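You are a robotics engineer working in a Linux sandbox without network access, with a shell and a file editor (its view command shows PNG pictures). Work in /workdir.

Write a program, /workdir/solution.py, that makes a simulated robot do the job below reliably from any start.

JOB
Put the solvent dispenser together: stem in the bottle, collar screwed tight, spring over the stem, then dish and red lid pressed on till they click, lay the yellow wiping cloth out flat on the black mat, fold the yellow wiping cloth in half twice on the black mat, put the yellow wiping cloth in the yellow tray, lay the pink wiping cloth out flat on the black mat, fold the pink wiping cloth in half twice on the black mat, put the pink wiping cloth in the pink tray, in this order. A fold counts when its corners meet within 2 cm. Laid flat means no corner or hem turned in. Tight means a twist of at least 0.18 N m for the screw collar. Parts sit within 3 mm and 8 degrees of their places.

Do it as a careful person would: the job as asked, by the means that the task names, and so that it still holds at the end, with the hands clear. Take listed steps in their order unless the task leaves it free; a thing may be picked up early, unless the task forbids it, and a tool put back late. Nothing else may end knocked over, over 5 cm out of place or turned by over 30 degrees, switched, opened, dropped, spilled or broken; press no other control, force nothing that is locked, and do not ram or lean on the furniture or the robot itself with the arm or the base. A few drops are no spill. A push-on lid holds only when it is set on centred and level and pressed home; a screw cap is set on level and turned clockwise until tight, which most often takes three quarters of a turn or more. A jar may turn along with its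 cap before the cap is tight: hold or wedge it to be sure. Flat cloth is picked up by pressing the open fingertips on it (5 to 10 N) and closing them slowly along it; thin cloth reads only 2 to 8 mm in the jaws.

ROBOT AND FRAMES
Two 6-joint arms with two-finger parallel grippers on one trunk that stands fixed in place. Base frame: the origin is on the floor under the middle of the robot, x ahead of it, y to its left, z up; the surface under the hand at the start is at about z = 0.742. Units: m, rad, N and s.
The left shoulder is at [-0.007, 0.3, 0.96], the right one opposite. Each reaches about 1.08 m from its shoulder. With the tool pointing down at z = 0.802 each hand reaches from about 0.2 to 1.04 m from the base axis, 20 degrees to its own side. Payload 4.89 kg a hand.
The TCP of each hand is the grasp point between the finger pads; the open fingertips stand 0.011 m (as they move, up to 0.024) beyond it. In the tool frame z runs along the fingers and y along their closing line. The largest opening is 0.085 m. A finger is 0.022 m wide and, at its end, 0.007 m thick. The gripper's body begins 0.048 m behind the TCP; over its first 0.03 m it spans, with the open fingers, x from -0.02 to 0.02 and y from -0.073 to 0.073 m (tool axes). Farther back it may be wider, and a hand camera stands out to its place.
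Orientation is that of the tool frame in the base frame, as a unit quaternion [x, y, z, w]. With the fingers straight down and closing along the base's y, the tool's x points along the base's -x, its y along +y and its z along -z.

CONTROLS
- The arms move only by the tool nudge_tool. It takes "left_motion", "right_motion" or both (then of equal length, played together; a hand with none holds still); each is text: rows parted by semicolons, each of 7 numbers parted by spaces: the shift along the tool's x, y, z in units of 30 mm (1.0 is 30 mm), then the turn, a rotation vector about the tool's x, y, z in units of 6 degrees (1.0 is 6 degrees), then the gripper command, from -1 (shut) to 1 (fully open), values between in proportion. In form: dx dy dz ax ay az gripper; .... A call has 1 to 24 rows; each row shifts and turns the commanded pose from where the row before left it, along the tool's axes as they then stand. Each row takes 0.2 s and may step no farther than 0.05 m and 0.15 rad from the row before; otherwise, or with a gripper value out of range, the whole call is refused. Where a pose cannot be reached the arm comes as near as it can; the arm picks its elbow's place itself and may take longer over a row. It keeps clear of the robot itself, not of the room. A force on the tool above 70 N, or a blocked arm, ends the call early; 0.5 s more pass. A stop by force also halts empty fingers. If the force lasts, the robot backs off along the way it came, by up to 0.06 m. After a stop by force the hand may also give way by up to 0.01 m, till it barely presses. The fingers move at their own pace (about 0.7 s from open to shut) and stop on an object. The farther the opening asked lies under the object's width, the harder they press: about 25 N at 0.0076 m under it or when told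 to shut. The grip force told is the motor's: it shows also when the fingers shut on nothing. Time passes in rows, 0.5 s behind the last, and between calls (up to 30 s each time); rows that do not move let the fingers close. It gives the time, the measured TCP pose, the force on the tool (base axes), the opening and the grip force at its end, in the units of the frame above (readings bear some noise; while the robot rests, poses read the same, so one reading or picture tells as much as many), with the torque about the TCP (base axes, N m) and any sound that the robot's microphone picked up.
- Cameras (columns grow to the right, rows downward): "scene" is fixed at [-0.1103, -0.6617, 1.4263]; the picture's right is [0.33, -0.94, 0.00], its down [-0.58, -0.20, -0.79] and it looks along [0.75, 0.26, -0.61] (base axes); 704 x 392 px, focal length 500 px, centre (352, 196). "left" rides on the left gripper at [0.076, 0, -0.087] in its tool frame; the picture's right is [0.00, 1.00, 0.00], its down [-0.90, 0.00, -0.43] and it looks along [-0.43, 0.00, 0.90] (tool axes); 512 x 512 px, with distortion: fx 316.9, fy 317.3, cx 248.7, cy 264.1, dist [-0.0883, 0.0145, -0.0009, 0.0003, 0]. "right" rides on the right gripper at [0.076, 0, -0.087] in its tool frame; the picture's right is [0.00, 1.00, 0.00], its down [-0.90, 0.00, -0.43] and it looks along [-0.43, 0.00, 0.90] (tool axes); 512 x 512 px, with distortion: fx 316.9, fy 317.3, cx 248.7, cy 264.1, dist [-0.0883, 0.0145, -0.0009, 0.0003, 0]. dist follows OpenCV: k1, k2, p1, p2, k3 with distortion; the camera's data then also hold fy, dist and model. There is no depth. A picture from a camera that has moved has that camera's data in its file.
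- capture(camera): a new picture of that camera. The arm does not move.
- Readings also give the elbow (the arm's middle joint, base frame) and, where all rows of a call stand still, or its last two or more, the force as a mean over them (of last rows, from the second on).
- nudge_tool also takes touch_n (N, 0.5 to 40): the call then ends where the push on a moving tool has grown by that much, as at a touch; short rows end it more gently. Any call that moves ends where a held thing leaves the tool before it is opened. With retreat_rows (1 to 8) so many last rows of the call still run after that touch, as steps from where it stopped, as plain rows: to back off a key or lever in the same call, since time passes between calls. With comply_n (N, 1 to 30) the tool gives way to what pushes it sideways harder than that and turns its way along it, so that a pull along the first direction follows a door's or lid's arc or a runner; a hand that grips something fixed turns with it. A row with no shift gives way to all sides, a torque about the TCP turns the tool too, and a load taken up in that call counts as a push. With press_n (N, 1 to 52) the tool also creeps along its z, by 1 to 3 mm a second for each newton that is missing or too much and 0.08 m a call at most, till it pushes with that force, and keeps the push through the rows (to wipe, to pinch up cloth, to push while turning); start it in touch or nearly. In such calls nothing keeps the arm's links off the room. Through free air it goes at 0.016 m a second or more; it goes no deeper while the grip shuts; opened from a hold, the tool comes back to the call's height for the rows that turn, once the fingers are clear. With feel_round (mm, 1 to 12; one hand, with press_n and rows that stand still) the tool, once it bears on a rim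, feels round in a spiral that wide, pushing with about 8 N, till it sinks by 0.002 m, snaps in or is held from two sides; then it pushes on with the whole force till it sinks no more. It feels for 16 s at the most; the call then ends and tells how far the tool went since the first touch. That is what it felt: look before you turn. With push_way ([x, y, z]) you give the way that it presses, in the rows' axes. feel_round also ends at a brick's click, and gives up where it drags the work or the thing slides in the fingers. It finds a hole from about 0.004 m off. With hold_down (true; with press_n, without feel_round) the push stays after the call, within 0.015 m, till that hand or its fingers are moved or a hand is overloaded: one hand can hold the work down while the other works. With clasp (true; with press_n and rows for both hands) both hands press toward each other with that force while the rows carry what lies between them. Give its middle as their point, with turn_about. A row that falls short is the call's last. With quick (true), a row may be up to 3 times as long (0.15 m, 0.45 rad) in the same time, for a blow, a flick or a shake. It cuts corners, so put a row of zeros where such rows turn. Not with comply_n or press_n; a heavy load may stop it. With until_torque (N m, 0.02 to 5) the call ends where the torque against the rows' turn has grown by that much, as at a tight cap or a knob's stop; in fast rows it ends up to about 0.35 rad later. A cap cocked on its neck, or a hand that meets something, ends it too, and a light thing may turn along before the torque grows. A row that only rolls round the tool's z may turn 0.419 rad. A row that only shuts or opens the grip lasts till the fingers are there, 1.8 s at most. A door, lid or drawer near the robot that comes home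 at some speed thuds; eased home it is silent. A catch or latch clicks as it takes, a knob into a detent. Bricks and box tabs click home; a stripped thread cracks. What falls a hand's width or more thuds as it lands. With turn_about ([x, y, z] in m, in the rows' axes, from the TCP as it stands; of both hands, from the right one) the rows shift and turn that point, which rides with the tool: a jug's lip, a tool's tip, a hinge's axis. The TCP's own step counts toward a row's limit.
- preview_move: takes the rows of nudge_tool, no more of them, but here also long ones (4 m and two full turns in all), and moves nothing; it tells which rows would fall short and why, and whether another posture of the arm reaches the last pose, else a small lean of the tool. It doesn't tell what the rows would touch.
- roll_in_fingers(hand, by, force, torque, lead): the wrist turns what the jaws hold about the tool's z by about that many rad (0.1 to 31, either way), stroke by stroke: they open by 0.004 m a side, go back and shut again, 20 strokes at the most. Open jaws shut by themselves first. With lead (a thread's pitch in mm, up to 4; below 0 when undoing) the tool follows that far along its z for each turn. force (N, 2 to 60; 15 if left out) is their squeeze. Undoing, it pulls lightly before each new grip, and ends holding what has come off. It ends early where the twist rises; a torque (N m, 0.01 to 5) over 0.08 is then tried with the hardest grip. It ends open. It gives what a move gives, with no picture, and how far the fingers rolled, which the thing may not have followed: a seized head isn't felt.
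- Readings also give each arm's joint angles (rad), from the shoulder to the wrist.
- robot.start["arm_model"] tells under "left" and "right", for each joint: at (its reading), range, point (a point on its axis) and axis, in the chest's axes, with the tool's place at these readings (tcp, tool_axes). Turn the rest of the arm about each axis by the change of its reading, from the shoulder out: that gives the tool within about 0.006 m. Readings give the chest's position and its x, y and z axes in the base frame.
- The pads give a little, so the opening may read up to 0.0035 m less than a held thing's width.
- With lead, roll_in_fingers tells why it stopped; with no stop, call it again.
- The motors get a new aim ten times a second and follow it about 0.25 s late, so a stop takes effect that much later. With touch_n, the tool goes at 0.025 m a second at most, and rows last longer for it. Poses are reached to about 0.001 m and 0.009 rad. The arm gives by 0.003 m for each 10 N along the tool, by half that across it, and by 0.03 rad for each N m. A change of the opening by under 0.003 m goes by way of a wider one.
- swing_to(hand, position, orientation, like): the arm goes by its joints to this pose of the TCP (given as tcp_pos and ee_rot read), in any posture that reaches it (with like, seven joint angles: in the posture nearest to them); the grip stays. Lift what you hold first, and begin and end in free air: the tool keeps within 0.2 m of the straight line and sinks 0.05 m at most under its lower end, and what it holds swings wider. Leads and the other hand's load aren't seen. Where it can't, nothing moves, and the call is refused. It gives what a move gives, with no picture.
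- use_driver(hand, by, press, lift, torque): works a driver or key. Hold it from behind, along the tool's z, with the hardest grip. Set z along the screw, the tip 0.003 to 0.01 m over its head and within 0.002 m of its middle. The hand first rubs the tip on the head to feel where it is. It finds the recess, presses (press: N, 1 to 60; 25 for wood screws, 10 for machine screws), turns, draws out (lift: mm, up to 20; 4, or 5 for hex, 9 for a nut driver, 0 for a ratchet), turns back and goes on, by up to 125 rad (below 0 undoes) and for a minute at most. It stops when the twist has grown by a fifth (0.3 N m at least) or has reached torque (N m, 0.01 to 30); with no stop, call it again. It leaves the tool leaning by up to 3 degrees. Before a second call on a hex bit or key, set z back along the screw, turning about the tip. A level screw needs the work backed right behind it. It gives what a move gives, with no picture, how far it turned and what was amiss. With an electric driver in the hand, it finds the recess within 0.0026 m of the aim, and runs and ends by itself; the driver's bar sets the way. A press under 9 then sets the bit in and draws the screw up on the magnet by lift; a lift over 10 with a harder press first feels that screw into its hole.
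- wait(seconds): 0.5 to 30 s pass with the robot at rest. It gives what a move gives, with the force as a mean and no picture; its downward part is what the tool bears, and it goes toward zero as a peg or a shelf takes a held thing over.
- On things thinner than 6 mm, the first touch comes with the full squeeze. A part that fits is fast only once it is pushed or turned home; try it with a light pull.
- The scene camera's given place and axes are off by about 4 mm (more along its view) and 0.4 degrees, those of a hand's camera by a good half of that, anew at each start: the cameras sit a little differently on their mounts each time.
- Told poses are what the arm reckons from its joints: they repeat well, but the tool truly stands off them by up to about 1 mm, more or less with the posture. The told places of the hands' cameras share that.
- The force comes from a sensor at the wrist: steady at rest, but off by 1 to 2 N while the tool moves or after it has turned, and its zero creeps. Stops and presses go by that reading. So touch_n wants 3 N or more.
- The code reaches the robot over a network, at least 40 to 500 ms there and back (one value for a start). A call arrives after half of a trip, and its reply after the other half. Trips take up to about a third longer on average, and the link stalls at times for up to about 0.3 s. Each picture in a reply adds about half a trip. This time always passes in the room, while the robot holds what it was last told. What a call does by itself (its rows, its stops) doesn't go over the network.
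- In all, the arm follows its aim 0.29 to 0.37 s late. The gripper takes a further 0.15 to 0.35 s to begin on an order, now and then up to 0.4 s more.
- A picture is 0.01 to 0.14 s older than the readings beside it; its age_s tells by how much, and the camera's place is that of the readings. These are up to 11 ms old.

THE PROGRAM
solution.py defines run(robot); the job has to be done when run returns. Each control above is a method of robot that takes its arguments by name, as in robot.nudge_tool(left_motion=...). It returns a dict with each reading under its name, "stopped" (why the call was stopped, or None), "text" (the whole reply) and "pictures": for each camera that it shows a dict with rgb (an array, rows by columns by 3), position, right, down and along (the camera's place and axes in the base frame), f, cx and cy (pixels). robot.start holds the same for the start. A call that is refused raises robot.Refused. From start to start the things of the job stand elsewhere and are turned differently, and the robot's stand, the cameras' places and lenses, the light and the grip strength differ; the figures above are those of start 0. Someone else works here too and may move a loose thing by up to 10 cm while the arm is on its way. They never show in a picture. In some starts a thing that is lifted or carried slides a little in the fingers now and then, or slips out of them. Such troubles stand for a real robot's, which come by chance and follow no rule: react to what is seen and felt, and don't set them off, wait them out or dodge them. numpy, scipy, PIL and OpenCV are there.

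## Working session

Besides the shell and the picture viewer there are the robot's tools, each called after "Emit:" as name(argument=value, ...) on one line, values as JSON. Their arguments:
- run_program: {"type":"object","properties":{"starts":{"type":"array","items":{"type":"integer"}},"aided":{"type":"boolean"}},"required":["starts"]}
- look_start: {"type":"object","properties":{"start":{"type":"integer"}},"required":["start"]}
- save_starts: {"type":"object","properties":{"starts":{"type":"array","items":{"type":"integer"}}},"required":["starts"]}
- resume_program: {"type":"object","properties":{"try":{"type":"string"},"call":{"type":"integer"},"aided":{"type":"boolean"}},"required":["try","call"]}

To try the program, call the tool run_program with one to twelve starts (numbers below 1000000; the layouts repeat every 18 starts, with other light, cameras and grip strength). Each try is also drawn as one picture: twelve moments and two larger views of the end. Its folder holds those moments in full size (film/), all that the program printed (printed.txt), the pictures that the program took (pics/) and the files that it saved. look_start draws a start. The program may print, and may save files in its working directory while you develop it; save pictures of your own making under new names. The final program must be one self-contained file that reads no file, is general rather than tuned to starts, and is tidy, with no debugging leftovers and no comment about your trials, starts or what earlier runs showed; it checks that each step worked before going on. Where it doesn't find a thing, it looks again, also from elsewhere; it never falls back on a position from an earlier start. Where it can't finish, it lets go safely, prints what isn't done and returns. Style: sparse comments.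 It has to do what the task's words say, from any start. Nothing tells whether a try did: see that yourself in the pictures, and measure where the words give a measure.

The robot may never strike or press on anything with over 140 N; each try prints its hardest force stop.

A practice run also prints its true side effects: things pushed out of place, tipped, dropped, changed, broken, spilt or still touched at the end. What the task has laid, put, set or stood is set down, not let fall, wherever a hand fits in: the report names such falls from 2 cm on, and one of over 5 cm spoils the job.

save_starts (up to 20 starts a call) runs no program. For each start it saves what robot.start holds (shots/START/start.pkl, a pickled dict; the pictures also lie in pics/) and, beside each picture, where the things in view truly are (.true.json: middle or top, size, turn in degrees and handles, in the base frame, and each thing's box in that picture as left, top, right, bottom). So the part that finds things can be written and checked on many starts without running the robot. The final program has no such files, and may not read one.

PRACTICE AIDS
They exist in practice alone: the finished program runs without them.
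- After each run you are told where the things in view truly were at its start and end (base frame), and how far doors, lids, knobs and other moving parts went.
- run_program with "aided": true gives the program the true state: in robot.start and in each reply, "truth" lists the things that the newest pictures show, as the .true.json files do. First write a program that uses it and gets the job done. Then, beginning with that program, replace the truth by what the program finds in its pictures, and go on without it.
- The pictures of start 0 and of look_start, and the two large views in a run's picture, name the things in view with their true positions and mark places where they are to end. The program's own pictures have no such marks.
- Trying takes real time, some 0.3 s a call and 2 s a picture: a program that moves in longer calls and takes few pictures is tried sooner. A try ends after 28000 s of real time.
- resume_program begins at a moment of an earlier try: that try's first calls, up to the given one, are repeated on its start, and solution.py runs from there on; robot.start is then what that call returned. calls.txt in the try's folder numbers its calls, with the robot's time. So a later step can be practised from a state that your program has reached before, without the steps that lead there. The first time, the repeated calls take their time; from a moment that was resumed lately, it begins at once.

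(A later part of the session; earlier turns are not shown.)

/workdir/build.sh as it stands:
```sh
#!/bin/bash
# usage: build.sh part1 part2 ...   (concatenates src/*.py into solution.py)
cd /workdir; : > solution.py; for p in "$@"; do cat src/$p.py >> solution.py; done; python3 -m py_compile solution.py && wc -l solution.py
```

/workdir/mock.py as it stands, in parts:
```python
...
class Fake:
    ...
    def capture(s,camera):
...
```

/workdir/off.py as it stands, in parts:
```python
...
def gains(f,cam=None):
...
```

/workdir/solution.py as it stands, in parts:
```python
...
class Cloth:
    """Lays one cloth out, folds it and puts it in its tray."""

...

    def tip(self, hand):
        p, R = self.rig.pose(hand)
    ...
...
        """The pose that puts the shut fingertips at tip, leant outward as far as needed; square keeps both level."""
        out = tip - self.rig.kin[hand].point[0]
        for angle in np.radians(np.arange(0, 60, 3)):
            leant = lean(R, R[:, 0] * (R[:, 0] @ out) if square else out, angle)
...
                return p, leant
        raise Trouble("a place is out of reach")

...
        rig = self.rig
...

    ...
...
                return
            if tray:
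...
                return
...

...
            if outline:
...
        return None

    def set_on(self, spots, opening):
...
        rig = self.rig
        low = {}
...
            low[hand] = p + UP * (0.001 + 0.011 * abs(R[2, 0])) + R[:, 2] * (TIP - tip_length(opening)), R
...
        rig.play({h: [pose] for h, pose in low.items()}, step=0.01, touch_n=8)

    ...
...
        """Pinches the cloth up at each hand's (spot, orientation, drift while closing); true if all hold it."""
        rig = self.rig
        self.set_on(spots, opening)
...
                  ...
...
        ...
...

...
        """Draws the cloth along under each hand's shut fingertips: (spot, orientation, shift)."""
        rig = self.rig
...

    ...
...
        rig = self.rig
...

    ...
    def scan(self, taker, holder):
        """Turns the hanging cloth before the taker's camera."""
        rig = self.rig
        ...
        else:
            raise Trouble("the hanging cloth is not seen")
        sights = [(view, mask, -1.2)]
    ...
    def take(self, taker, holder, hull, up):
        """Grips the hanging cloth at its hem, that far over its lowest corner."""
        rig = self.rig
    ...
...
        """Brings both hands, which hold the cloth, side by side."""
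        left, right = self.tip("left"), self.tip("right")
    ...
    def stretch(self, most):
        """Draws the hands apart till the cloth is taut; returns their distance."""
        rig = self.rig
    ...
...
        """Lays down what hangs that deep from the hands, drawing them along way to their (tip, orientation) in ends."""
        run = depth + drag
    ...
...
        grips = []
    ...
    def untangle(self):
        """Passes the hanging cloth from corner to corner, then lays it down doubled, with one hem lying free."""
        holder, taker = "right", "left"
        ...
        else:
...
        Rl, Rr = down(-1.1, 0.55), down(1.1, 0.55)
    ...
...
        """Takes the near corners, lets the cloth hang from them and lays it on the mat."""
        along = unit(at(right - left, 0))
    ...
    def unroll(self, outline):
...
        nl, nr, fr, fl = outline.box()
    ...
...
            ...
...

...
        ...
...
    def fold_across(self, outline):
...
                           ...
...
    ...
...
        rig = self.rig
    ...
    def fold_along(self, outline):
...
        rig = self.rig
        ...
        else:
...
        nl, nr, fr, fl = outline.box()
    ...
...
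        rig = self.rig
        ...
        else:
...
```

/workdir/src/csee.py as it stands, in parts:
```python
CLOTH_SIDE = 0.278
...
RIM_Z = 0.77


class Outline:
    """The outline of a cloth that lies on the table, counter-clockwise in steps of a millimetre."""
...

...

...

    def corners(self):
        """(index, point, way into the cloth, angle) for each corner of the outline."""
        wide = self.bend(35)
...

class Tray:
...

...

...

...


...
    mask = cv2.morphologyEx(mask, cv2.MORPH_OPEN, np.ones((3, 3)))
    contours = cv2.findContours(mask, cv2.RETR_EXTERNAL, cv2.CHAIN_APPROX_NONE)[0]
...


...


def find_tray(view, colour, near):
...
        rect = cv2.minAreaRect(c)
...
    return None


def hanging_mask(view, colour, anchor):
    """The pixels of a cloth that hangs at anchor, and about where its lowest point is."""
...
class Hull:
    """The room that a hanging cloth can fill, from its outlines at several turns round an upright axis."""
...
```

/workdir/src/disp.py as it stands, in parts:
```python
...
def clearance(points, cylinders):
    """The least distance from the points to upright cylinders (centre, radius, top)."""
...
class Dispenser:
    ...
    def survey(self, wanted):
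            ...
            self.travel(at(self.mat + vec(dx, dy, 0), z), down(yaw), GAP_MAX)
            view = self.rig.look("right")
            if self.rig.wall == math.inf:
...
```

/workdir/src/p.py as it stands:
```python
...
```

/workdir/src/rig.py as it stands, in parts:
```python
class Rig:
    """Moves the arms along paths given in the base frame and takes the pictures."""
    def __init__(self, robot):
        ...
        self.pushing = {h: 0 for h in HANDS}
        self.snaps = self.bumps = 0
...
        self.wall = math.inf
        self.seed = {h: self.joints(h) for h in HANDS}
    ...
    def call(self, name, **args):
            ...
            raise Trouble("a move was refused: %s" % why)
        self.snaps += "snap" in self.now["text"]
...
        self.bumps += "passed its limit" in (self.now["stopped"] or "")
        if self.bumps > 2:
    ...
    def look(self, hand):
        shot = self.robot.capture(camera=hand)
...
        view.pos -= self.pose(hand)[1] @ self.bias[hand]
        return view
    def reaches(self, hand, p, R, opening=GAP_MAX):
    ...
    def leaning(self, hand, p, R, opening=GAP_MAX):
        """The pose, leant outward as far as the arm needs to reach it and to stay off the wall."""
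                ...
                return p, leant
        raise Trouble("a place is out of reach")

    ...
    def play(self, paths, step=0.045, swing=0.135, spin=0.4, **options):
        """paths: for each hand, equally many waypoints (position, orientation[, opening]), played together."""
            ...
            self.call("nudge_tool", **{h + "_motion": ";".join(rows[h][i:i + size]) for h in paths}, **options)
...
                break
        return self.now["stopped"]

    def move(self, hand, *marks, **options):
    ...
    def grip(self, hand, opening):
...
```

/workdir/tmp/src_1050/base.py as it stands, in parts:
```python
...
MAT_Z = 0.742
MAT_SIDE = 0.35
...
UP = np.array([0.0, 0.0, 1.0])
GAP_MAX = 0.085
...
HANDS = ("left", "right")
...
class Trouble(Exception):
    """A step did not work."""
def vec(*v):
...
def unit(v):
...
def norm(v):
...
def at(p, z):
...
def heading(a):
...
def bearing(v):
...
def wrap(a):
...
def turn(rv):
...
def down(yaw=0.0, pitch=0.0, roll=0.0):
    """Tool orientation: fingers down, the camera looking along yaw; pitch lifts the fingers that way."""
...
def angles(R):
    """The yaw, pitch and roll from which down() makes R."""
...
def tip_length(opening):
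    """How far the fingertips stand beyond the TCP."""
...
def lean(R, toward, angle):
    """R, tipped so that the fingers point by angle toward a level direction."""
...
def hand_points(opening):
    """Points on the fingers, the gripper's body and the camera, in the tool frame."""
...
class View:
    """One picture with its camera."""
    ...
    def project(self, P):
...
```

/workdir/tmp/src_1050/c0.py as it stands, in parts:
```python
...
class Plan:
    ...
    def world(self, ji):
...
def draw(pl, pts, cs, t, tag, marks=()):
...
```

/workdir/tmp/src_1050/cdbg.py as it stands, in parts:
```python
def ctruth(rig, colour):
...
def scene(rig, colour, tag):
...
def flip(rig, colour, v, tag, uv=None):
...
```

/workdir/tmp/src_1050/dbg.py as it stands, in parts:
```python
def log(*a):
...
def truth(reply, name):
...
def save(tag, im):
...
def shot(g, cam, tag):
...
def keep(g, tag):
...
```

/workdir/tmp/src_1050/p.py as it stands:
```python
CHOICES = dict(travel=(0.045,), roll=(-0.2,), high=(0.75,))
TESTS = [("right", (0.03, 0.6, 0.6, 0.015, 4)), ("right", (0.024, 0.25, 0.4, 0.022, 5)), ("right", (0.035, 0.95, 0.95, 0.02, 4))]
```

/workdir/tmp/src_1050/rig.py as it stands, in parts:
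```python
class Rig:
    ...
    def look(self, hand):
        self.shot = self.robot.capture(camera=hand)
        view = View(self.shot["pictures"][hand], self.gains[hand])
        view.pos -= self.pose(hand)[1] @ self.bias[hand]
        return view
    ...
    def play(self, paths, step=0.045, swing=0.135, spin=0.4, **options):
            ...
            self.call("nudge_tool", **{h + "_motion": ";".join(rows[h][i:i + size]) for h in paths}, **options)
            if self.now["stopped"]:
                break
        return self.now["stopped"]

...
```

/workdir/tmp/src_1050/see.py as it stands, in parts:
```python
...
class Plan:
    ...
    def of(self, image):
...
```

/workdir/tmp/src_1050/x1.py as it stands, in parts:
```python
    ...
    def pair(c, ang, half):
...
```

```bash
cd /workdir && cp -r src tmp/src_1050 && python3 - <<'E'
import re
s=open('src/rig.py').read()
s=s.replace('''        self.snaps = self.bumps = 0
''','''        self.snaps = self.bumps = 0
        self.short = False
''')
s=s.replace('''        self.snaps += "snap" in self.now["text"]
''','''        self.snaps += "snap" in self.now["text"]
        self.short = "out of reach" in self.now["text"]
''')
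s=s.replace('''            if self.now["stopped"]:
                break
''','''            if self.now["stopped"] or self.short:
                break
''')
s=s.replace('''        self.shot = self.robot.capture(camera=hand)
        view = View(self.shot["pictures"][hand], self.gains[hand])
''','''        shot = self.robot.capture(camera=hand)
        self.shot = shot  #D
        view = View(shot["pictures"][hand], self.gains[hand])
''')
open('src/rig.py','w').write(s)

# debug statements of the dispenser on their own marked lines
out=[]
D=r'(log|tell|keep|inhand|things)\('
for l in open('src/disp.py').read().split('\n'):
    ind=re.match(r' *',l).group()
    parts=[p for p in l.strip().split('; ')] if re.search(r'; '+D,l) else [l.strip()]
    if len(parts)==1 and not re.match(D,parts[0]): out.append(l); continue
    for p in parts:
        dbg=re.match(D,p) or p=='rig.look("right")'
        out.append(ind+p+('  #D' if dbg else ''))
open('src/disp.py','w').write('\n'.join(out))

s=open('src/csee.py').read()
s=s.replace('''    def corners(self):
''','''    def quad(self):
        """The outline's four outermost points, in the same order."""
        nl, nr, _, fl = self.box()
        left, ahead = unit(nl - nr), unit(fl - nl)
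        return self.points[[np.argmax(self.points @ (i * left + j * ahead)) for i, j in ((1, -1), (-1, -1), (-1, 1), (1, 1))]]

    def misfit(self, width, depth):
        """How far the outline is from a rectangle of that size."""
        quad, box = self.quad(), self.box()
        size = vec(width, depth, width, depth)
        short = size - np.linalg.norm(quad - np.roll(quad, -1, 0), axis=1)
        long = np.linalg.norm(box - np.roll(box, -1, 0), axis=1) - size
        dent = max(cv2.pointPolygonTest(quad[:, :2].astype(np.float32), (p[0], p[1]), True) for p in self.points[::3])
        log("misfit short", np.round(short * 1000), "long", np.round(long[:2] * 1000), "dent", round(dent * 1000), "area", self.area / width / depth, self.whole)  #D
        return max(short.max(), long.max() - 0.002, dent, (width * depth - self.area) / width)

    def corners(self):
''')
a=s.index('def find_cloth'); b=s.index('def hanging_mask')
s=s[:a]+'''class Tray:
    """Where a tray stands."""

    def __init__(self, box):
        self.middle = at(box.mean(0), TRAY_Z)
        self.skew = wrap(4 * bearing(box[1] - box[0])) / 4

    def beyond(self, P):
        """How far points lie outside the rim."""
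        return np.abs((P - self.middle) @ turn(UP * self.skew))[..., :2].max(-1) - TRAY_SIDE / 2

    def rim(self):
        """The rim as a row of upright cylinders."""
        return [(self.middle + (heading(a) + heading(a + math.pi / 2) * k) * TRAY_SIDE / 2, 0.005, RIM_Z)
                for a in self.skew + np.arange(4) * math.pi / 2 for k in np.linspace(-1, 1, 12)]


def patches(view, colour, plan, allowed=True):
    mask = ((plan.of(getattr(view.shades, colour)) > 0.5) & plan.seen & allowed).astype(np.uint8)
    mask = cv2.morphologyEx(mask, cv2.MORPH_OPEN, np.ones((3, 3)))
    contours = cv2.findContours(mask, cv2.RETR_EXTERNAL, cv2.CHAIN_APPROX_NONE)[0]
    return sorted((c for c in contours if cv2.contourArea(c) * plan.cell ** 2 > 0.003), key=cv2.contourArea, reverse=True)


def find_cloth(view, colour, near, tray):
    plan = Plan(view, near, 0.3, MAT_Z + 0.003, 0.001)
    rim = view.pos + (plan.P - view.pos) * (view.pos[2] - RIM_Z) / (view.pos[2] - plan.z)
    found = patches(view, colour, plan, np.minimum(tray.beyond(plan.P), tray.beyond(rim)) > 0.008)
    return Outline(plan, found[0]) if found else None


def find_tray(view, colour, near):
    plan = Plan(view, near, 0.34, RIM_Z, 0.0015)
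    for c in patches(view, colour, plan):
        rect = cv2.minAreaRect(c)
        if all(-0.01 < side * plan.cell - TRAY_SIDE < 0.025 for side in rect[1]) and cv2.contourArea(c) > 0.93 * np.prod(rect[1]):
            return Tray(plan.world(cv2.boxPoints(rect)))
    return None


'''+s[b:]
s=s.replace('''RIM_Z = 0.77
''','''TRAY_SIDE = 0.19
TRAY_Z = 0.744
RIM_Z = 0.77
''')
open('src/csee.py','w').write(s)
E
grep -n "#D" src/disp.py | wc -l
cat > src/cloth.py <<'E'


TIP = tip_length(0)
SIDE_PITCH = math.radians(68)
SIDE_YAW = {"left": -1.35, "right": 1.2}
HOOK = vec(0.5, -0.04, 0)
HANG_Z = 0.915
AHEAD = vec(1, 0, 0)
LEFT = vec(0, 1, 0)
STILL = np.zeros(3)
HALF = CLOTH_SIDE / 2


class Cloth:
    """Lays one cloth out, folds it and puts it in its tray."""

    def __init__(self, rig, mat, colour, obstacles):
        self.rig, self.mat, self.colour, self.obstacles = rig, mat, colour, obstacles
        self.tray = None
        self.picks = 0

    def tip(self, hand):
        p, R = self.rig.pose(hand)
        return p + R[:, 2] * TIP

    def holds(self, hand):
        return self.rig.opening[hand] == 0 and self.rig.gap(hand) > 0.0005

    def reach(self, hand, tip, R, square=False, then=STILL):
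        """The pose that puts the shut fingertips at tip, leant outward as far as needed; square keeps both level."""
        out = tip - self.rig.kin[hand].point[0]
        for angle in np.radians(np.arange(0, 60, 3)):
            leant = lean(R, R[:, 0] * (R[:, 0] @ out) if square else out, angle)
            p = tip - leant[:, 2] * TIP
            if self.rig.reaches(hand, p, leant) and (then is STILL or self.rig.reaches(hand, p + then, leant)):
                return p, leant
        raise Trouble("a place is out of reach")

    def carry(self, paths, **options):
        """Moves hands that hold the cloth."""
        rig = self.rig
        holding = [h for h in paths if rig.opening[h] == 0]
        if rig.play(paths, **options) or rig.short or not all(self.holds(h) for h in holding):
            raise Trouble("the %s cloth was not carried to its place" % self.colour)

    def look(self, centre, z):
        rig = self.rig
        eye = rig.leaning("right", at(centre + AHEAD * 0.065, z), down(0, -0.15))
        rig.play({"left": [(vec(0.45, 0.15, 1.0) + LEFT * max(0.0, centre[1] + 0.25), down(-1.1, 0.3), GAP_MAX)], "right": [eye + (GAP_MAX,)]})
        return rig.look("right")

    def locate_tray(self):
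        spots = [self.mat + vec(dx, dy, 0) for dx, dy in ((0.05, -0.29), (0.18, -0.29), (-0.08, -0.29), (0.05, -0.15), (0.05, 0.3))]
        for spot, z in ([(self.tray.middle, 0.99)] if self.tray else []) + [(spot, 1.14) for spot in spots]:
            tray = find_tray(self.look(spot, z), self.colour, spot)
            if tray and z < 1.1 and norm(tray.middle - spot) < 0.03:
                self.tray = tray
                return
            if tray:
                self.tray = find_tray(self.look(tray.middle, 0.99), self.colour, tray.middle) or tray
                return
        if self.tray is None:
            raise Trouble("the %s tray was not found" % self.colour)

    def locate(self, *spots):
        """The cloth's outline, looked for at the spots and then all over the table."""
        spots += tuple(self.mat + vec(dx, dy, 0) for dx, dy in ((0, 0), (0.06, 0.3), (0.22, 0.25), (0.05, -0.25), (0.25, -0.1), (-0.05, 0.5)))
        for spot in spots:
            outline = find_cloth(self.look(spot, 1.12), self.colour, spot, self.tray)
            if outline and (not outline.whole or norm(outline.middle - spot) > 0.15):
                outline = find_cloth(self.look(outline.middle, 1.12), self.colour, outline.middle, self.tray)
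            if outline:
                return outline
        return None

    def set_on(self, spots, opening):
        """Sets each hand's fingertips down at its (spot, orientation, shift to come)."""
        rig = self.rig
        low = {}
        for hand, (spot, R, shift) in spots.items():
            p, R = self.reach(hand, at(spot, MAT_Z), R, opening > 0, shift)
            low[hand] = p + UP * (0.001 + 0.011 * abs(R[2, 0])) + R[:, 2] * (TIP - tip_length(opening)), R
        if rig.play({h: [(p + UP * 0.09, R, opening), (p + UP * 0.025, R)] for h, (p, R) in low.items()}) or rig.short:
            raise Trouble("the %s cloth was not reached" % self.colour)
        rig.play({h: [pose] for h, pose in low.items()}, step=0.01, touch_n=8)

    def rise(self, hands, *heights):
        rig = self.rig
        rig.play({h: [self.reach(h, self.tip(h) + UP * up, rig.pose(h)[1]) for up in heights] for h in hands})

    def pinch(self, spots, opening):
        """Pinches the cloth up at each hand's (spot, orientation, drift while closing); true if all hold it."""
        rig = self.rig
        self.set_on(spots, opening)
        poses = {h: rig.pose(h) + (spots[h][2],) for h in spots}
        rig.play({h: [(p + drift * k, R, opening * (1 - k)) for k in (0, 0, 0.2, 0.4, 0.6, 0.8, 1, 1, 1)]
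                  for h, (p, R, drift) in poses.items()}, press_n=7)
        log("closed", opening, [rig.gap(h) for h in spots], rig.now["time_s"])  #D
        self.rise(spots, 0.012)
        log("pinched", [rig.gap(h) for h in spots])  #D
        if all(rig.gap(hand) > 0.0012 for hand in spots):
            return True
        self.let_go({h: -s[2] for h, s in spots.items()}, opening)
        return False

    def wipe(self, spots, force=4):
        """Draws the cloth along under each hand's shut fingertips: (spot, orientation, shift)."""
        rig = self.rig
        self.set_on(spots, 0)
        poses = {h: rig.pose(h) + (spots[h][2],) for h in spots}
        rig.play({h: [(p, R), (p, R), (p + shift, R)] for h, (p, R, shift) in poses.items()}, step=0.008, press_n=force)
        self.rise(spots, 0.02, 0.16)

    def let_go(self, shifts, opening, **options):
        rig = self.rig
        poses = {h: rig.pose(h) + (shift,) for h, shift in shifts.items()}
        rig.play({h: [(p + shift * k, R, opening * min(k, 1)) for k in (0.2, 0.4, 0.6, 0.8, 1, 1.15)]
                  for h, (p, R, shift) in poses.items()}, **options)
        self.rise(shifts, 0.03, 0.15)

    def set_down(self):
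        """Lays the cloth on the mat if a hand still holds it, and clears the hands."""
        rig = self.rig
        holders = [h for h in HANDS if self.holds(h)][-1:]
        for hand in HANDS:
            if hand not in holders:
                rig.grip(hand, max(rig.opening[hand], 0.04))
                self.rise([hand], max(0.005, 0.95 - self.tip(hand)[2]))
                rig.move(hand, self.station(hand, 0.25, 1.0))
        for hand in holders:
            end = self.mat + vec(-0.08, 0.06, 0)
            R = down(-1.1 if hand == "left" else 0.0)
            self.rise([hand], max(0.005, 1.08 - self.tip(hand)[2]))
            rig.move(hand, *[self.reach(hand, end + AHEAD * back + UP * up, R) for back, up in ((0.12, 0.35), (0.06, 0.15), (0, 0.018))])
            self.let_go({hand: STILL}, 0.05)

    def station(self, hand, away=0.21, z=0.96):
        return at(HOOK - heading(SIDE_YAW[hand]) * away, z), down(SIDE_YAW[hand], SIDE_PITCH), GAP_MAX

    def scan(self, taker, holder):
        """Turns the hanging cloth before the taker's camera."""
        rig = self.rig
        z = rig.pose(holder)[0][2]
        for _ in range(4):
            self.carry({holder: [(at(HOOK, z), down(-1.2))], taker: [self.station(taker)]})
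            view = rig.look(taker)
            mask, low = hanging_mask(view, self.colour, HOOK)
            if mask is not None and (abs(low[2] - HANG_Z) < 0.02 or z in (1.06, 1.31)):
                break
            z = float(np.clip(z - 0.1 if mask is None else z + HANG_Z - low[2], 1.06, 1.31))
        else:
            raise Trouble("the hanging cloth is not seen")
        sights = [(view, mask, -1.2)]
        for yaw in (-0.4, 0.4, 1.2):
            self.carry({holder: [(at(HOOK, z), down(yaw))] * 2}, swing=0.14)
            view = rig.look(taker)
            sights.append((view, hanging_mask(view, self.colour, HOOK)[0], yaw))
        hull = Hull(HOOK, [s for s in sights if s[1] is not None], low[2])
        if hull.low is None:
            raise Trouble("the hanging cloth is not seen")
        log("scan", taker, "len", self.tip(holder)[2] - hull.low, rig.now["time_s"])  #D
        return hull

    def take(self, taker, holder, hull, up):
        """Grips the hanging cloth at its hem, that far over its lowest corner."""
        rig = self.rig
        way = heading(SIDE_YAW[taker])
        ends = hull.ends(hull.low + max(up, 0.025))
        lowest = np.mean(hull.ends(hull.low), 0)

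        def yaw_for(near, far):
            return wrap(bearing(way) - bearing(far - near))

        def cost(pair):
            awkward = abs(yaw_for(*pair) - 0.25 * SIDE_YAW[holder])
            return awkward + 99 * (awkward > 2.4) + 100 * norm(pair[0] - lowest) * (up < 0.03)

        near, far = min((ends, ends[::-1]), key=cost)
        yaw = yaw_for(near, far)
        aim = (near if up > 0.03 else lowest) + unit(far - near) * (0.024 if up > 0.03 else 0.017)
        R = down(SIDE_YAW[taker], SIDE_PITCH)
        goal = at(HOOK + turn(UP * yaw) @ aim, hull.low + up) - R[:, 2] * TIP
        lowest = at(HOOK + turn(UP * yaw) @ lowest, hull.low)
        self.carry({holder: [(rig.pose(holder)[0], down(yaw))] * 4, taker: [(goal - way * 0.1, R, 0.06 if up > 0.03 else 0.045)] * 4})
        view = rig.look(taker)
        seen = hanging_mask(view, self.colour, lowest)[1]
        if seen is not None and norm(seen - lowest) < 0.06:
            goal = goal + (seen - lowest) * (1 if up < 0.03 else UP)
        flip(rig, self.colour, view, "pre", view.project(goal + R[:, 2] * TIP))  #D
        rig.move(taker, (goal - way * 0.08, R), (goal, R), step=0.03)
        gap = rig.grip(taker, 0)
        log("took", taker, up, gap, rig.now["time_s"])  #D
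        if gap < 0.0008:
            rig.move(taker, (goal - way * 0.12, R, GAP_MAX))
        return gap >= 0.0008

    def level(self, middle, Rl, Rr, slack):
        """Brings both hands, which hold the cloth, side by side."""
        left, right = self.tip("left"), self.tip("right")
        span = norm(left - right) - slack
        paths = {h: [] for h in HANDS}
        for t in (0.3, 0.65, 1):
            centre = (left + right) / 2 * (1 - t) + middle * t
            side = unit(unit(left - right) * (1 - t) + LEFT * t) * span / 2
            for h, R, k in zip(HANDS, (Rl, Rr), (1, -1)):
                paths[h].append(self.reach(h, centre + side * k, down(*(angles(self.rig.pose(h)[1]) * (1 - t) + angles(R) * t))))
        self.carry(paths)

    def hand_over(self, taker, holder):
        rig = self.rig
        self.level(at(HOOK, 1.15), down(-1.1, 0.6), down(1.1, 0.6), 0.015)
        rig.grip(holder, GAP_MAX)
        p, R = rig.pose(holder)
        rig.move(holder, (p - R[:, 2] * 0.06, R))
        self.carry({holder: [self.station(holder, 0.25, 1.0)], taker: [(at(HOOK, 1.27), down(-1.2))]})

    def stretch(self, most):
        """Draws the hands apart till the cloth is taut; returns their distance."""
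        rig = self.rig
        way = self.tip("left") - self.tip("right")
        shift = unit(way) * max(most - norm(way), 0.002) / 2
        (pl, Rl), (pr, Rr) = rig.pose("left"), rig.pose("right")
        taut = rig.play({"left": [(pl + shift, Rl)], "right": [(pr - shift, Rr)]}, step=0.003, touch_n=3)
        log("stretch", norm(way), norm(self.tip("left") - self.tip("right")), bool(taut), [rig.gap(h) for h in HANDS])  #D
        return norm(self.tip("left") - self.tip("right")) - 0.006 * bool(taut)

    def spread(self, ends, way, depth, drag, last):
        """Lays down what hangs that deep from the hands, drawing them along way to their (tip, orientation) in ends."""
        run = depth + drag
        path = [(-way * back, up) for back, up in ((run, depth + 0.035), (run - 0.02, depth), (run - depth * 0.55, depth * 0.45))]
        self.carry({h: [self.reach(h, at(tip + shift, MAT_Z + up), R) for shift, up in path + last[h]]
                    for h, (tip, R) in ends.items()}, step=0.035)

    def pick_up(self, outline):
        """Lifts the cloth by a corner of its outline, another one each time, or else out of the tray."""
        grips = []
        for _, p, into, angle in sorted(outline.corners(), key=lambda k: k[3]) if outline else ():
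            spot, R = p + into * 0.04, down(wrap(2 * bearing(into)) / 2)
            room = clearance(at(spot, MAT_Z + TIP) + hand_points(0.05) @ R.T, self.obstacles + self.tray.rim())
            if room > 0.01 and outline.inset(spot) > 0.008 and spot[0] > self.mat[0] - HALF - 0.035:
                grips.append((spot, R))
        grips = grips or [(outline.middle, down()) if outline else (self.tray.middle, down(self.tray.skew))]
        spot, R = grips[-(self.picks // 2 + 1) % len(grips) if self.picks % 2 else self.picks // 2 % len(grips)]
        self.picks += 1
        draw(self.rig, self.colour, outline, "heap", [spot])  #D
        if not self.pinch({"right": (spot, R, STILL)}, 0.05):
            return False
        yaw = angles(R)[0]
        above = at((spot + self.mat + vec(-0.1, 0.15, 0)) / 2, 1.17)
        self.carry({"right": [self.reach("right", at(spot, 0.92), R), self.reach("right", above, down(yaw / 2 - 0.6)), (at(HOOK, 1.2), down(-1.2))]})
        return True

    def untangle(self):
        """Passes the hanging cloth from corner to corner, then lays it down doubled, with one hem lying free."""
        holder, taker = "right", "left"
        for turns in range(8):
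            hull = self.scan(taker, holder)
            if holder == "left" and (self.tip(holder)[2] - hull.low > 0.255 or turns > 2):
                if self.take(taker, holder, hull, 0.07):
                    break
            elif self.take(taker, holder, hull, 0.014):
                self.hand_over(taker, holder)
                holder, taker = taker, holder
        else:
            raise Trouble("no corner of the %s cloth was caught" % self.colour)
        Rl, Rr = down(-1.1, 0.55), down(1.1, 0.55)
        self.level(at(self.mat + vec(-0.1, 0.1, 0), 1.08), Rl, Rr, -0.01)
        side = LEFT * self.stretch(0.35) / 2
        end = self.mat + vec(0.08, 0.05, 0)
        last = {h: [(-AHEAD * 0.035, 0.03), (STILL, 0.012)] for h in HANDS}
        self.spread({"left": (end + side, Rl), "right": (end - side, Rr)}, AHEAD, 0.22, 0.025, last)
        self.let_go({"left": LEFT * 0.02, "right": -LEFT * 0.02}, 0.05)

    def relay(self, left, right):
        """Takes the near corners, lets the cloth hang from them and lays it on the mat."""
        along = unit(at(right - left, 0))
        into = np.cross(UP, along)
        opening = 0.032
        spots = {h: (corner + into * (0.006 + opening / 2) + along * k * 0.014, down(bearing(along * k)), into * opening / 2)
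                 for h, corner, k in (("left", left, 1), ("right", right, -1))}
        if not self.pinch(spots, opening):
            return False
        Rl, Rr = down(-math.pi / 2), down(math.pi / 2)
        self.level(at(self.mat + vec(0.0, 0.03, 0), 1.04), Rl, Rr, 0.0)
        side = LEFT * self.stretch(norm(self.tip("left") - self.tip("right")) + 0.05) / 2
        inset = 0.006 + opening
        end = self.mat + AHEAD * (inset - HALF - 0.022)
        last = {h: [(AHEAD * 0.002, 0.025), (AHEAD * 0.014, 0.004)] for h in HANDS}
        self.spread({"left": (end + side, Rl), "right": (end - side, Rr)}, -AHEAD, CLOTH_SIDE - inset - 0.005, 0.025, last)
        self.let_go({h: -AHEAD * 0.034 for h in HANDS}, opening, press_n=3)
        return True

    def unroll(self, outline):
        """Draws the cloth away by its far corners, which unrolls the near hem."""
        nl, nr, fr, fl = outline.box()
        across, ahead = unit(fl - fr), unit(fl - nl)
        spots = {}
        for h, corner, k in (("left", fl, 1), ("right", fr, -1)):
            shift = AHEAD * np.clip(self.mat[0] + 0.165 - corner[0], 0.01, 0.075)
            spots[h] = corner - across * k * 0.03 - ahead * 0.022, down(-0.6 * k), shift
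        log("unroll", [s[2][0] for s in spots.values()])  #D
        self.wipe(spots)

    def on_mat(self, outline):
        return outline.whole and np.abs(outline.points - self.mat)[:, :2].max() < MAT_SIDE / 2 + 0.004

    def lay_flat(self, outline):
        relays, fresh = 0, False
        for _ in range(24):
            draw(self.rig, self.colour, outline, "lay")  #D
            spread = outline.area / CLOTH_SIDE ** 2 if outline else 0
            if spread > 0.9 and outline.misfit(CLOTH_SIDE, CLOTH_SIDE) < 0.011 and self.on_mat(outline):
                return outline
            hems = outline.hems() if spread > 0.3 and norm((outline.middle - self.mat)[:2]) < 0.15 else []
            log("hems", [round(float(h[0]), 1) for h in hems], "spread", spread, self.rig.now["time_s"])  #D
            if fresh and spread > 0.8:
                self.unroll(outline)
                fresh = False
            elif hems and hems[0][0] < 6 and relays < (4 if spread > 0.9 else 2):
                relays += 1
                fresh = self.relay(*hems[0][1:])
            else:
                relays, fresh = 0, False
                if self.pick_up(outline):
                    self.untangle()
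            outline = self.locate()
        raise Trouble("the %s cloth could not be laid flat" % self.colour)

    def folded(self, centre, width, slack):
        """The outline of the cloth, which has to lie folded to that width."""
        outline = find_cloth(self.look(centre, 1.04 if width > HALF else 0.98), self.colour, centre, self.tray)
        draw(self.rig, self.colour, outline, "fold%d" % (1 + (width == HALF)))  #D
        if outline is None or outline.misfit(width, HALF) > slack or not self.on_mat(outline):
            raise Trouble("the corners of the %s cloth do not meet" % self.colour)
        return outline

    def fold_across(self, outline):
        """Lifts the cloth by its middle line, so that it hangs doubled, and lays it down that way."""
        nl, nr, fr, fl = outline.quad()
        left, right = (nl + fl) / 2, (nr + fr) / 2
        across = unit(left - right)
        if not self.pinch({"left": (left - across * 0.025, down(bearing(-across)), STILL),
                           "right": (right + across * 0.025, down(bearing(across)), STILL)}, 0.04):
            raise Trouble("the %s cloth was not pinched up" % self.colour)
        side = LEFT * (norm(self.tip("left") - self.tip("right")) + 0.003) / 2
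        Rl, Rr = down(-math.pi / 2), down(math.pi / 2)
        self.level(at((left + right) / 2, MAT_Z + 0.165), Rl, Rr, -0.003)
        scene(self.rig, self.colour, "hang")  #D
        end = self.mat + vec(-0.1, 0.015, 0)
        last = {h: [(AHEAD * 0.035, 0.03), (STILL, 0.008)] for h in HANDS}
        self.spread({"left": (end + side, Rl), "right": (end - side, Rr)}, -AHEAD, 0.118, 0.075, last)
        self.let_go({h: -AHEAD * 0.026 for h in HANDS}, 0.03)
        return self.folded(end + AHEAD * 0.05, CLOTH_SIDE, 0.011)

    def scoop(self, outline, travel, rolls, least):
        """Pushes the right edge up against a finger that pins the cloth; true if the jaws then hold that much."""
        rig = self.rig
        nl, nr, fr, fl = outline.box()
        edge, into = (nr + fr) / 2, unit(nl + fl - nr - fr)

        def pose(k, z):
            roll, opening = rolls[0] + (rolls[1] - rolls[0]) * k, travel * (1 - k)
            R = lean(down(bearing(into) - math.pi / 2), into, roll)
            pad = at(edge + into * (travel * k - 0.006), z + 0.007 * math.sin(roll))
            return pad + R[:, 1] * opening / 2 - R[:, 2] * tip_length(opening), R, opening

        p, R, _ = pose(0, MAT_Z)
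        rig.move("right", (p + UP * 0.07, R, travel), (p + UP * 0.015, R))
        rig.move("right", (p - UP * 0.004, R), step=0.005, touch_n=5)
        z = MAT_Z + rig.pose("right")[0][2] - p[2]
        log("touch", z - MAT_Z)  #D
        for shares in ((0, 0, 0.17, 0.33, 0.5), (0.67, 0.83, 1, 1, 1)):
            rig.move("right", *[pose(k, z) for k in shares], press_n=8)
            z += rig.pose("right")[0][2] - pose(shares[-1], z)[0][2]
        log("scooped", travel, rig.gap("right"), z - MAT_Z, rig.now["time_s"])  #D
        if rig.gap("right") > least:
            return True
        rig.move("right", *[pose(k, z) for k in (0.8, 0.6, 0.4, 0.2, 0, 0)], press_n=3)
        self.rise(["right"], 0.03, 0.12)
        return False

    def fold_along(self, outline):
        """Turns the right half over onto the left one."""
        rig = self.rig
        for travel in (0.045, 0.052, 0.048):
            if self.scoop(outline, travel, (0.12, 0.35), 0.0032):
                break
            outline = self.folded(outline.middle, CLOTH_SIDE, 0.014)
        else:
            raise Trouble("the edge of the %s cloth was not caught" % self.colour)
        nl, nr, fr, fl = outline.box()
        middle, way = at((nl + nr + fr + fl) / 4, MAT_Z), unit(nl + fl - nr - fr)
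        radius = norm(nl - nr) / 2 - travel + 0.006

        def on_arc(k):
            R = lean(down(bearing(way) - math.pi / 2), way, 0.35 - 0.65 * k)
            tip = middle - way * (radius - 0.003 * k) * math.cos(k * math.pi) + UP * (0.8 * radius * math.sin(k * math.pi) + 0.004 + 0.011 * k)
            return tip - R[:, 2] * TIP, R

        self.carry({"right": [on_arc(k) for k in np.array((2, 4, 6, 8, 10, 12, 14, 16, 17, 18)) / 18]})
        p, R = rig.pose("right")
        drift = (way + UP * 2 * abs(R[2, 1])) * 0.015
        rig.move("right", *[(p + drift * k, R, 0.03 * k) for k in (0.25, 0.5, 0.75, 1, 1)])
        rig.move("right", (p + drift + way * 0.045, R), (p + drift + way * 0.05 + UP * 0.08, R), step=0.012)
        self.rise(["right"], 0.06)
        self.locate_tray()
        return self.folded(middle + way * HALF / 2, HALF, 0.011)

    def stow(self, outline):
        """Draws the folded cloth by its last fold over the rim into the tray."""
        rig = self.rig
        for travel in TRAVELS:
            if self.scoop(outline, travel, (0.25, 0.25), 0.0022):
                break
            outline = self.folded(outline.middle, HALF, 0.014)
        else:
            raise Trouble("the folded %s cloth was not caught" % self.colour)
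        tip, way, R = self.tip("right"), heading(self.tray.skew - math.pi / 2), down(self.tray.skew)
        end = self.tray.middle + way * (HALF / 2 - travel + 0.009)
        high = MAT_Z + 0.13
        before = at(end - way * 0.11, high)
        path = (tip + UP * 0.04, at(tip - LEFT * 0.02, high), vec(tip[0], before[1] + 0.03, high), before,
                end - way * 0.05 + UP * 0.06, end + way * 0.004 + UP * 0.03, end + UP * 0.012)
        self.carry({"right": [self.reach("right", q, R) for q in path]}, step=0.03)
        log("laid", rig.gap("right"))  #D
        self.let_go({"right": way * 0.014}, 0.03)

    def put_away(self):
        for attempt in range(7):
            try:
                self.locate_tray()
                outline = self.locate(self.mat + vec(0.06, 0.3, 0)) if attempt == 0 else self.locate()
                return self.stow(self.fold_along(self.fold_across(self.lay_flat(outline))))
            except Trouble as trouble:
                log("TROUBLE", trouble, self.rig.now["time_s"])  #D
                why = trouble
                self.set_down()
        raise why
E
cat > src/x10.py <<'E'


def resumed(robot):
    pics = robot.start.setdefault("pictures", {})
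    if "right" not in pics:
        pics["right"] = robot.capture(camera="right")["pictures"]["right"]
    pics.setdefault("left", pics["right"])
    rig = Rig(robot)
    t = robot.capture(camera="scene")
    mat = np.array(truth(t, "black mat")["top"])
    colour = min(("yellow", "pink"), key=lambda k: norm(np.array((truth(t, k + " wiping cloth") or {"centre": [9, 9, 9]})["centre"]) - mat))
    rig.wall = mat[0] + 0.445
    return rig, mat, colour, Cloth(rig, mat, colour, [(mat + vec(0.24, 0, 0), 0.028, 0.88)])


def peek_tray(c, tag):
    v = c.look(c.tray.middle, 0.95)
    keep(c.rig, tag)
    t = ctruth(c.rig, c.colour)
    C = np.array(t["own_corners"])
    log("  T", tag, np.round(1000 * (C - c.tray.middle) @ turn(UP * c.tray.skew)).astype(int).tolist(), "spread %.0f" % (1000 * max(norm(a - b) for a in C for b in C)))
    pl = Plan(v, c.tray.middle, 0.11, 0.755, 0.0007)
    save(tag, pl.of(v.rgb))


def run(robot):
    rig, mat, colour, c = resumed(robot)
    c.locate_tray()
    log("tray", c.tray.middle, c.tray.skew)
    o = c.folded(mat, CLOTH_SIDE, 0.012)
    o = c.fold_along(o)
    c.stow(o)
    peek_tray(c, "end")
    left, ahead = heading(c.tray.skew + math.pi / 2), heading(c.tray.skew)
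    for k in range(2):
        c.wipe({"right": (c.tray.middle + left * 0.035 + ahead * 0.04, down(c.tray.skew), left * 0.01)}, 3)
        peek_tray(c, "end")
E
echo "TRAVELS = (0.035, 0.04, 0.045)" > src/p.py
./build.sh base see csee rig dbg cdbg disp cloth p x10
```

```text
27
1730 solution.py
```

Emit:
resume_program(try="018_start396", call=105, aided=true)

```text
start 396: the program ran to its end; ended at 256 s after 41 calls; force stops 0; side effects: none; picture: runs/025_start396/film.png
truly, at the start (base frame, m): pump stem middle [0.967, -0.609, 0.751], turned 172.0 degrees; bronze spring middle [0.89, -0.495, 0.748], turned 4.0 degrees; screw collar middle [0.825, -0.502, 0.749], turned 12.0 degrees; steel dish middle [0.868, -0.578, 0.749], turned 90.0 degrees; red dust lid middle [0.947, -0.46, 0.748], turned 152.0 degrees; yellow wiping cloth middle [0.534, -0.106, 0.755], its own corners [[0.466, -0.011, 0.74], [0.477, -0.12, 0.741], [0.483, -0.166, 0.755], [0.662, -0.058, 0.741]], 33% lying open; black mat top [0.6, -0.435, 0.742], turned -90.0 degrees; yellow tray top [0.517, -0.729, 0.744], turned -86.0 degrees; pink wiping cloth middle [0.79, -0.099, 0.758], its own corners [[0.779, -0.095, 0.741], [0.834, -0.173, 0.779], [0.75, -0.104, 0.774], [0.823, -0.014, 0.741]], 25% lying open; pink tray top [0.766, -0.727, 0.744], turned -90.0 degrees; brass thumb nut middle [0.545, 0.067, 0.748], turned -90.0 degrees; brass thumb nut middle [0.607, 0.067, 0.748], turned -90.0 degrees; mist hood middle [0.545, 0.128, 0.765], turned -90.0 degrees; mist hood middle [0.607, 0.128, 0.765], turned -90.0 degrees; mist hood middle [0.545, 0.19, 0.765], turned -90.0 degrees; red link plug middle [0.67, 0.13, 0.752], turned -90.0 degrees
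truly, at the end (base frame, m): pump stem middle [0.967, -0.609, 0.751], turned 172.0 degrees; bronze spring middle [0.89, -0.495, 0.748], turned 4.0 degrees; screw collar middle [0.825, -0.502, 0.749], turned 12.0 degrees; steel dish middle [0.868, -0.578, 0.749], turned 90.0 degrees; red dust lid middle [0.947, -0.46, 0.748], turned 152.0 degrees; yellow wiping cloth middle [0.534, -0.106, 0.755], its own corners [[0.466, -0.011, 0.74], [0.477, -0.12, 0.741], [0.483, -0.166, 0.755], [0.662, -0.058, 0.741]], 33% lying open; black mat top [0.6, -0.435, 0.742], turned -90.0 degrees; yellow tray top [0.517, -0.729, 0.744], turned -86.0 degrees; pink wiping cloth middle [0.768, -0.705, 0.749], its own corners [[0.818, -0.638, 0.775], [0.828, -0.646, 0.764], [0.816, -0.638, 0.745], [0.819, -0.636, 0.748]], 26% lying open; pink tray top [0.766, -0.727, 0.744], turned -90.0 degrees; pink tray middle [0.766, -0.727, 0.755], turned -90.0 degrees; mist hood middle [0.545, 0.128, 0.765], turned -90.0 degrees; mist hood middle [0.545, 0.19, 0.765], turned -90.0 degrees; mist hood middle [0.607, 0.128, 0.765], turned -90.0 degrees; brass thumb nut middle [0.545, 0.067, 0.748], turned -90.0 degrees; mist hood middle [0.607, 0.19, 0.765], turned -90.0 degrees
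```

```bash
cd /workdir && cut -c1-220 runs/025*/log.txt; python3 r2.py 025 4 300 fold2 end
```

```text
tray [0.7644, -0.7275, 0.744] 0.0
  T fold1 [[0.664, -0.569, 0.744], [0.662, -0.573, 0.743], [0.661, -0.295, 0.743], [0.663, -0.298, 0.747]] 0.5 0.752 
misfit short [-5.0, 1.0, -1.0, -2.0] long [9.0, 7.0] dent 1 area 1.0453 True
touch 0.0008
scooped 0.045 0.0044 0.001 201.9
  T fold2 [[0.663, -0.295, 0.755], [0.663, -0.301, 0.755], [0.661, -0.295, 0.743], [0.663, -0.296, 0.747]] 0.27 0.763 
misfit short [0.0, -3.0, -3.0, -0.0] long [8.0, 9.0] dent 1 area 1.0864 True
touch 0.0006
scooped 0.035 0.0032 0.0045 224.6
laid 0.0032
  T end [[58, 84, 13], [66, 66, 11], [52, 86, 1], [57, 85, 5]] spread 26
  T end [[57, 92, 15], [65, 76, 9], [50, 92, 1], [56, 92, 5]] spread 23
  T end [[53, 90, 31], [63, 82, 20], [51, 90, 1], [54, 92, 4]] spread 30
```

View /workdir/tmp/a.png

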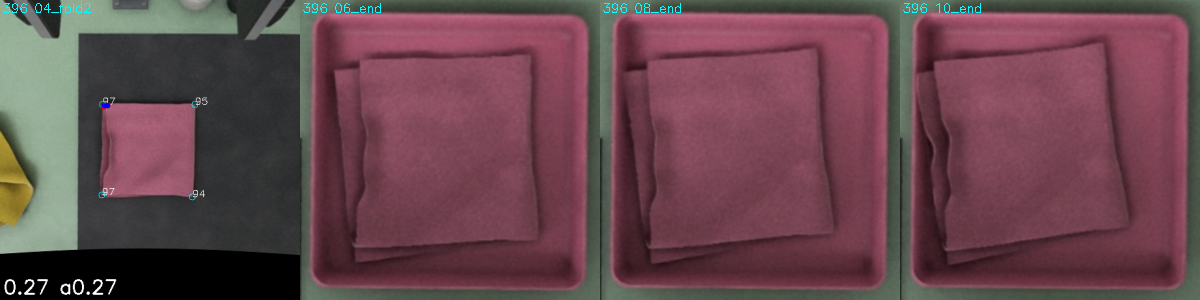

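```bash
cd /workdir; head -3 runs/025*/calls.txt | cut -c1-150; grep -n "capture" runs/025*/calls.txt | tail -7 | cut -c1-100
cat > src/x11.py <<'E'


def corners_now(c, tag):
    t = truth(c.rig.now, c.colour + " wiping cloth")
    if not t: return log("  ?", tag)
    C = np.array(t["own_corners"])
    log("  %-8s" % tag, np.round(1000 * (C[[1, 0, 3]] - C[2])).astype(int).tolist(), "K", np.round(C[2], 3).tolist(), "top", t["top_z"], "open", t["lies_open"], "gap", c.rig.gap("right"))


def peek(c, target, tag="peek"):
    v = c.rig.look("left")
    u = v.project(target).astype(int)
    n = int(317 * 0.11 / norm(v.pos - target))
    save(tag, cv2.resize(cv2.getRectSubPix(v.rgb, (2 * n, 2 * n), (int(u[0]), int(u[1])))[::-1, ::-1], (300, 300), interpolation=cv2.INTER_CUBIC))


def scoop2(c, edge, into, o, rolls, travel, force, out=0.006):
    rig = c.rig
    yaw = wrap(2 * (bearing(into) - math.pi / 2) + 0.4) / 2 - 0.2

    def pose(k, z):
        roll, opening = rolls[0] + (rolls[1] - rolls[0]) * k, o * (1 - k)
        R = lean(down(yaw), into, roll)
        y = R[:, 1] * np.sign(R[:, 1] @ into)
        pad = at(edge + into * (travel * k - out), z + 0.007 * math.sin(roll))
        return pad + y * opening / 2 - R[:, 2] * tip_length(opening), R, opening

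    p, R, _ = pose(0, MAT_Z)
    rig.move("right", (p + UP * 0.07, R, o), (p + UP * 0.02, R))
    rig.move("right", (p - UP * 0.004, R), step=0.005, touch_n=5)
    z = MAT_Z + rig.pose("right")[0][2] - p[2]
    corners_now(c, "touch %.1f" % (1000 * (z - MAT_Z)))
    for shares in ((0, 0, 0.17, 0.33, 0.5), (0.67, 0.83, 1, 1, 1)):
        rig.move("right", *[pose(k, z) for k in shares], press_n=force)
        z += rig.pose("right")[0][2] - pose(shares[-1], z)[0][2]
        corners_now(c, "scoop")
    return yaw


def transfer(c, o, name):
    rig = c.rig
    nl, nr, fr, fl = o.box()
    centre = (nl + nr + fr + fl) / 4
    left, ahead = unit(nl - nr), unit(fl - nl)
    diag = unit(left + ahead)
    log("TEST", name)
    if name == "straddle":
        w = 0.07
        spot = nr + diag * 0.02
        yaw = scoop2(c, spot + np.cross(diag, UP) * w / 2, np.cross(UP, diag), w, (0, 0), w / 2, 6, 0)
        back, length = diag, 0.175
    if name == "corner":
        yaw = scoop2(c, nr + diag * 0.004, diag, 0.045, (0.2, 0.25), 0.045, 8)
        back, length = diag, 0.16
    if name == "near":
        yaw = scoop2(c, (nl + nr) / 2, ahead, 0.04, (0.2, 0.25), 0.04, 8)
        back, length = ahead, 0.11
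    if name == "farend":
        yaw = scoop2(c, fr - ahead * 0.025, left, 0.035, (0.25, 0.25), 0.035, 8)
        back, length = unit(left - ahead * 0.5), 0.13
    if name == "middle":
        yaw = scoop2(c, (nr + fr) / 2, left, 0.035, (0.25, 0.25), 0.04, 8)
        back, length = left, 0.11
    tip = at(c.tip("right"), MAT_Z)
    peek(c, tip + back * 0.04)
    R = down(yaw)
    c.carry({"right": [(q + UP * TIP, R) for q in (tip + UP * 0.04, tip + back * 0.01 + UP * length * 0.7, tip + back * length * 0.3 + UP * (length + 0.02))]}, step=0.03)
    corners_now(c, "hang")
    peek(c, c.tip("right") - UP * 0.07)
    end = tip - back * 0.06
    c.carry({"right": [(q + UP * TIP, R) for q in (end + back * 0.11 + UP * length, end + back * 0.05 + UP * 0.06, end - back * 0.004 + UP * 0.03, end + UP * 0.012)]}, step=0.03)
    corners_now(c, "laid")
    if name == "straddle":
        c.let_go({"right": STILL}, 0.07)
    else:
        c.let_go({"right": -back * 0.014}, 0.03)
    rig.move("right", (at(centre - back * 0.06 + AHEAD * 0.06, 0.98), down(0, -0.15), GAP_MAX))
    o = find_cloth(rig.look("right"), c.colour, centre - back * 0.06, c.tray)
    corners_now(c, "end")
    save("peek", Plan(o.plan.view, o.middle, 0.105, MAT_Z, 0.0007).of(o.plan.view.rgb))
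    return o


def resumed(robot):
    pics = robot.start.setdefault("pictures", {})
    if "right" not in pics:
        pics["right"] = robot.capture(camera="right")["pictures"]["right"]
    pics.setdefault("left", pics["right"])
    rig = Rig(robot)
    t = robot.capture(camera="scene")
    mat = np.array(truth(t, "black mat")["top"])
    colour = min(("yellow", "pink"), key=lambda k: norm(np.array((truth(t, k + " wiping cloth") or {"centre": [9, 9, 9]})["centre"]) - mat))
    rig.wall = mat[0] + 0.445
    c = Cloth(rig, mat, colour, [(mat + vec(0.24, 0, 0), 0.028, 0.88)])
    t = truth(t, colour + " tray")
    c.tray = Tray(np.array([at(t["top"], 0) + heading(math.radians(t["yaw"] + 45 + 90 * k)) * 0.134 for k in range(4)]))
    return rig, mat, colour, c


def run(robot):
    import os
    rig, mat, colour, c = resumed(robot)
    o = find_cloth(rig.look("right"), colour, mat, c.tray)
    rig.move("left", (o.middle + vec(-0.2, 0.17, 0.13), down(-0.9, 0.95), GAP_MAX))
    corners_now(c, "start")
    done = "/tmp/turn.txt"
    for name in TESTS:
        o = transfer(c, o, name)
        if o.area > 0.32 * CLOTH_SIDE ** 2: break
E
echo 'TESTS = ("straddle", "corner")' > src/p.py; ./build.sh base see csee rig dbg cdbg disp cloth p x11
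```

```text
1 3.6 s nudge_tool
2 3.7 s capture
3 5.9 s nudge_tool
110:110 191.3 s capture
112:112 194.0 s capture
122:122 214.2 s capture
124:124 217.0 s capture
134:134 237.1 s capture
140:140 246.3 s capture
146:146 255.6 s capture
1802 solution.py
```

Emit:
resume_program(try="025_start396", call=124, aided=true)

```text
start 396: the program crashed; ended at 258 s after 21 calls; force stops 0; side effects: none; picture: runs/026_start396/film.png
truly, at the start (base frame, m): pump stem middle [0.967, -0.609, 0.751], turned 172.0 degrees; bronze spring middle [0.89, -0.495, 0.748], turned 4.0 degrees; screw collar middle [0.825, -0.502, 0.749], turned 12.0 degrees; steel dish middle [0.868, -0.578, 0.749], turned 90.0 degrees; red dust lid middle [0.947, -0.46, 0.748], turned 152.0 degrees; yellow wiping cloth middle [0.534, -0.106, 0.755], its own corners [[0.466, -0.011, 0.74], [0.477, -0.12, 0.741], [0.483, -0.166, 0.755], [0.662, -0.058, 0.741]], 33% lying open; black mat top [0.6, -0.435, 0.742], turned -90.0 degrees; yellow tray top [0.517, -0.729, 0.744], turned -86.0 degrees; pink wiping cloth middle [0.79, -0.099, 0.758], its own corners [[0.779, -0.095, 0.741], [0.834, -0.173, 0.779], [0.75, -0.104, 0.774], [0.823, -0.014, 0.741]], 25% lying open; pink tray top [0.766, -0.727, 0.744], turned -90.0 degrees; brass thumb nut middle [0.545, 0.067, 0.748], turned -90.0 degrees; brass thumb nut middle [0.607, 0.067, 0.748], turned -90.0 degrees; mist hood middle [0.545, 0.128, 0.765], turned -90.0 degrees; mist hood middle [0.607, 0.128, 0.765], turned -90.0 degrees; mist hood middle [0.545, 0.19, 0.765], turned -90.0 degrees; red link plug middle [0.67, 0.13, 0.752], turned -90.0 degrees
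truly, at the end (base frame, m): pump stem middle [0.967, -0.609, 0.751], turned 172.0 degrees; bronze spring middle [0.89, -0.495, 0.748], turned 4.0 degrees; screw collar middle [0.825, -0.502, 0.749], turned 12.0 degrees; steel dish middle [0.868, -0.578, 0.749], turned 90.0 degrees; red dust lid middle [0.947, -0.46, 0.748], turned 152.0 degrees; yellow wiping cloth middle [0.534, -0.106, 0.755], its own corners [[0.466, -0.011, 0.74], [0.477, -0.12, 0.741], [0.483, -0.166, 0.755], [0.662, -0.058, 0.741]], 33% lying open; black mat top [0.6, -0.435, 0.742], turned -90.0 degrees; yellow tray top [0.517, -0.729, 0.744], turned -86.0 degrees; pink wiping cloth middle [0.535, -0.421, 0.757], its own corners [[0.601, -0.361, 0.75], [0.601, -0.377, 0.751], [0.593, -0.369, 0.743], [0.593, -0.361, 0.745]], 21% lying open; pink tray top [0.766, -0.727, 0.744], turned -90.0 degrees; dispenser bottle middle [0.84, -0.435, 0.786], turned -90.0 degrees; yellow tray middle [0.517, -0.729, 0.755], turned -86.0 degrees; pink tray middle [0.766, -0.727, 0.755], turned -90.0 degrees
Traceback (most recent call last):
  File "solution.py", line 1801, in run
    o = transfer(c, o, name)
  File "solution.py", line 1760, in transfer
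    c.carry({"right": [(q + UP * TIP, R) for q in (tip + UP * 0.04, tip + back * 0.01 + UP * length * 0.7, tip + back * length * 0.3 + UP * (length + 0.02))]}, step=0.03)
    ~~~~~~~^^^^^^^^^^^^^^^^^^^^^^^^^^^^^^^^^^^^^^^^^^^^^^^^^^^^^^^^^^^^^^^^^^^^^^^^^^^^^^^^^^^^^^^^^^^^^^^^^^^^^^^^^^^^^^^^^^^^^^^^^^^^^^^^^^^^^^^^^^^^^^^^^^^^^^^^^^^^^^^
  File "solution.py", line 1298, in carry
    raise Trouble("the %s cloth was not carried to its place" % self.colour)
<run_path>.Trouble: the pink cloth was not carried to its place
```

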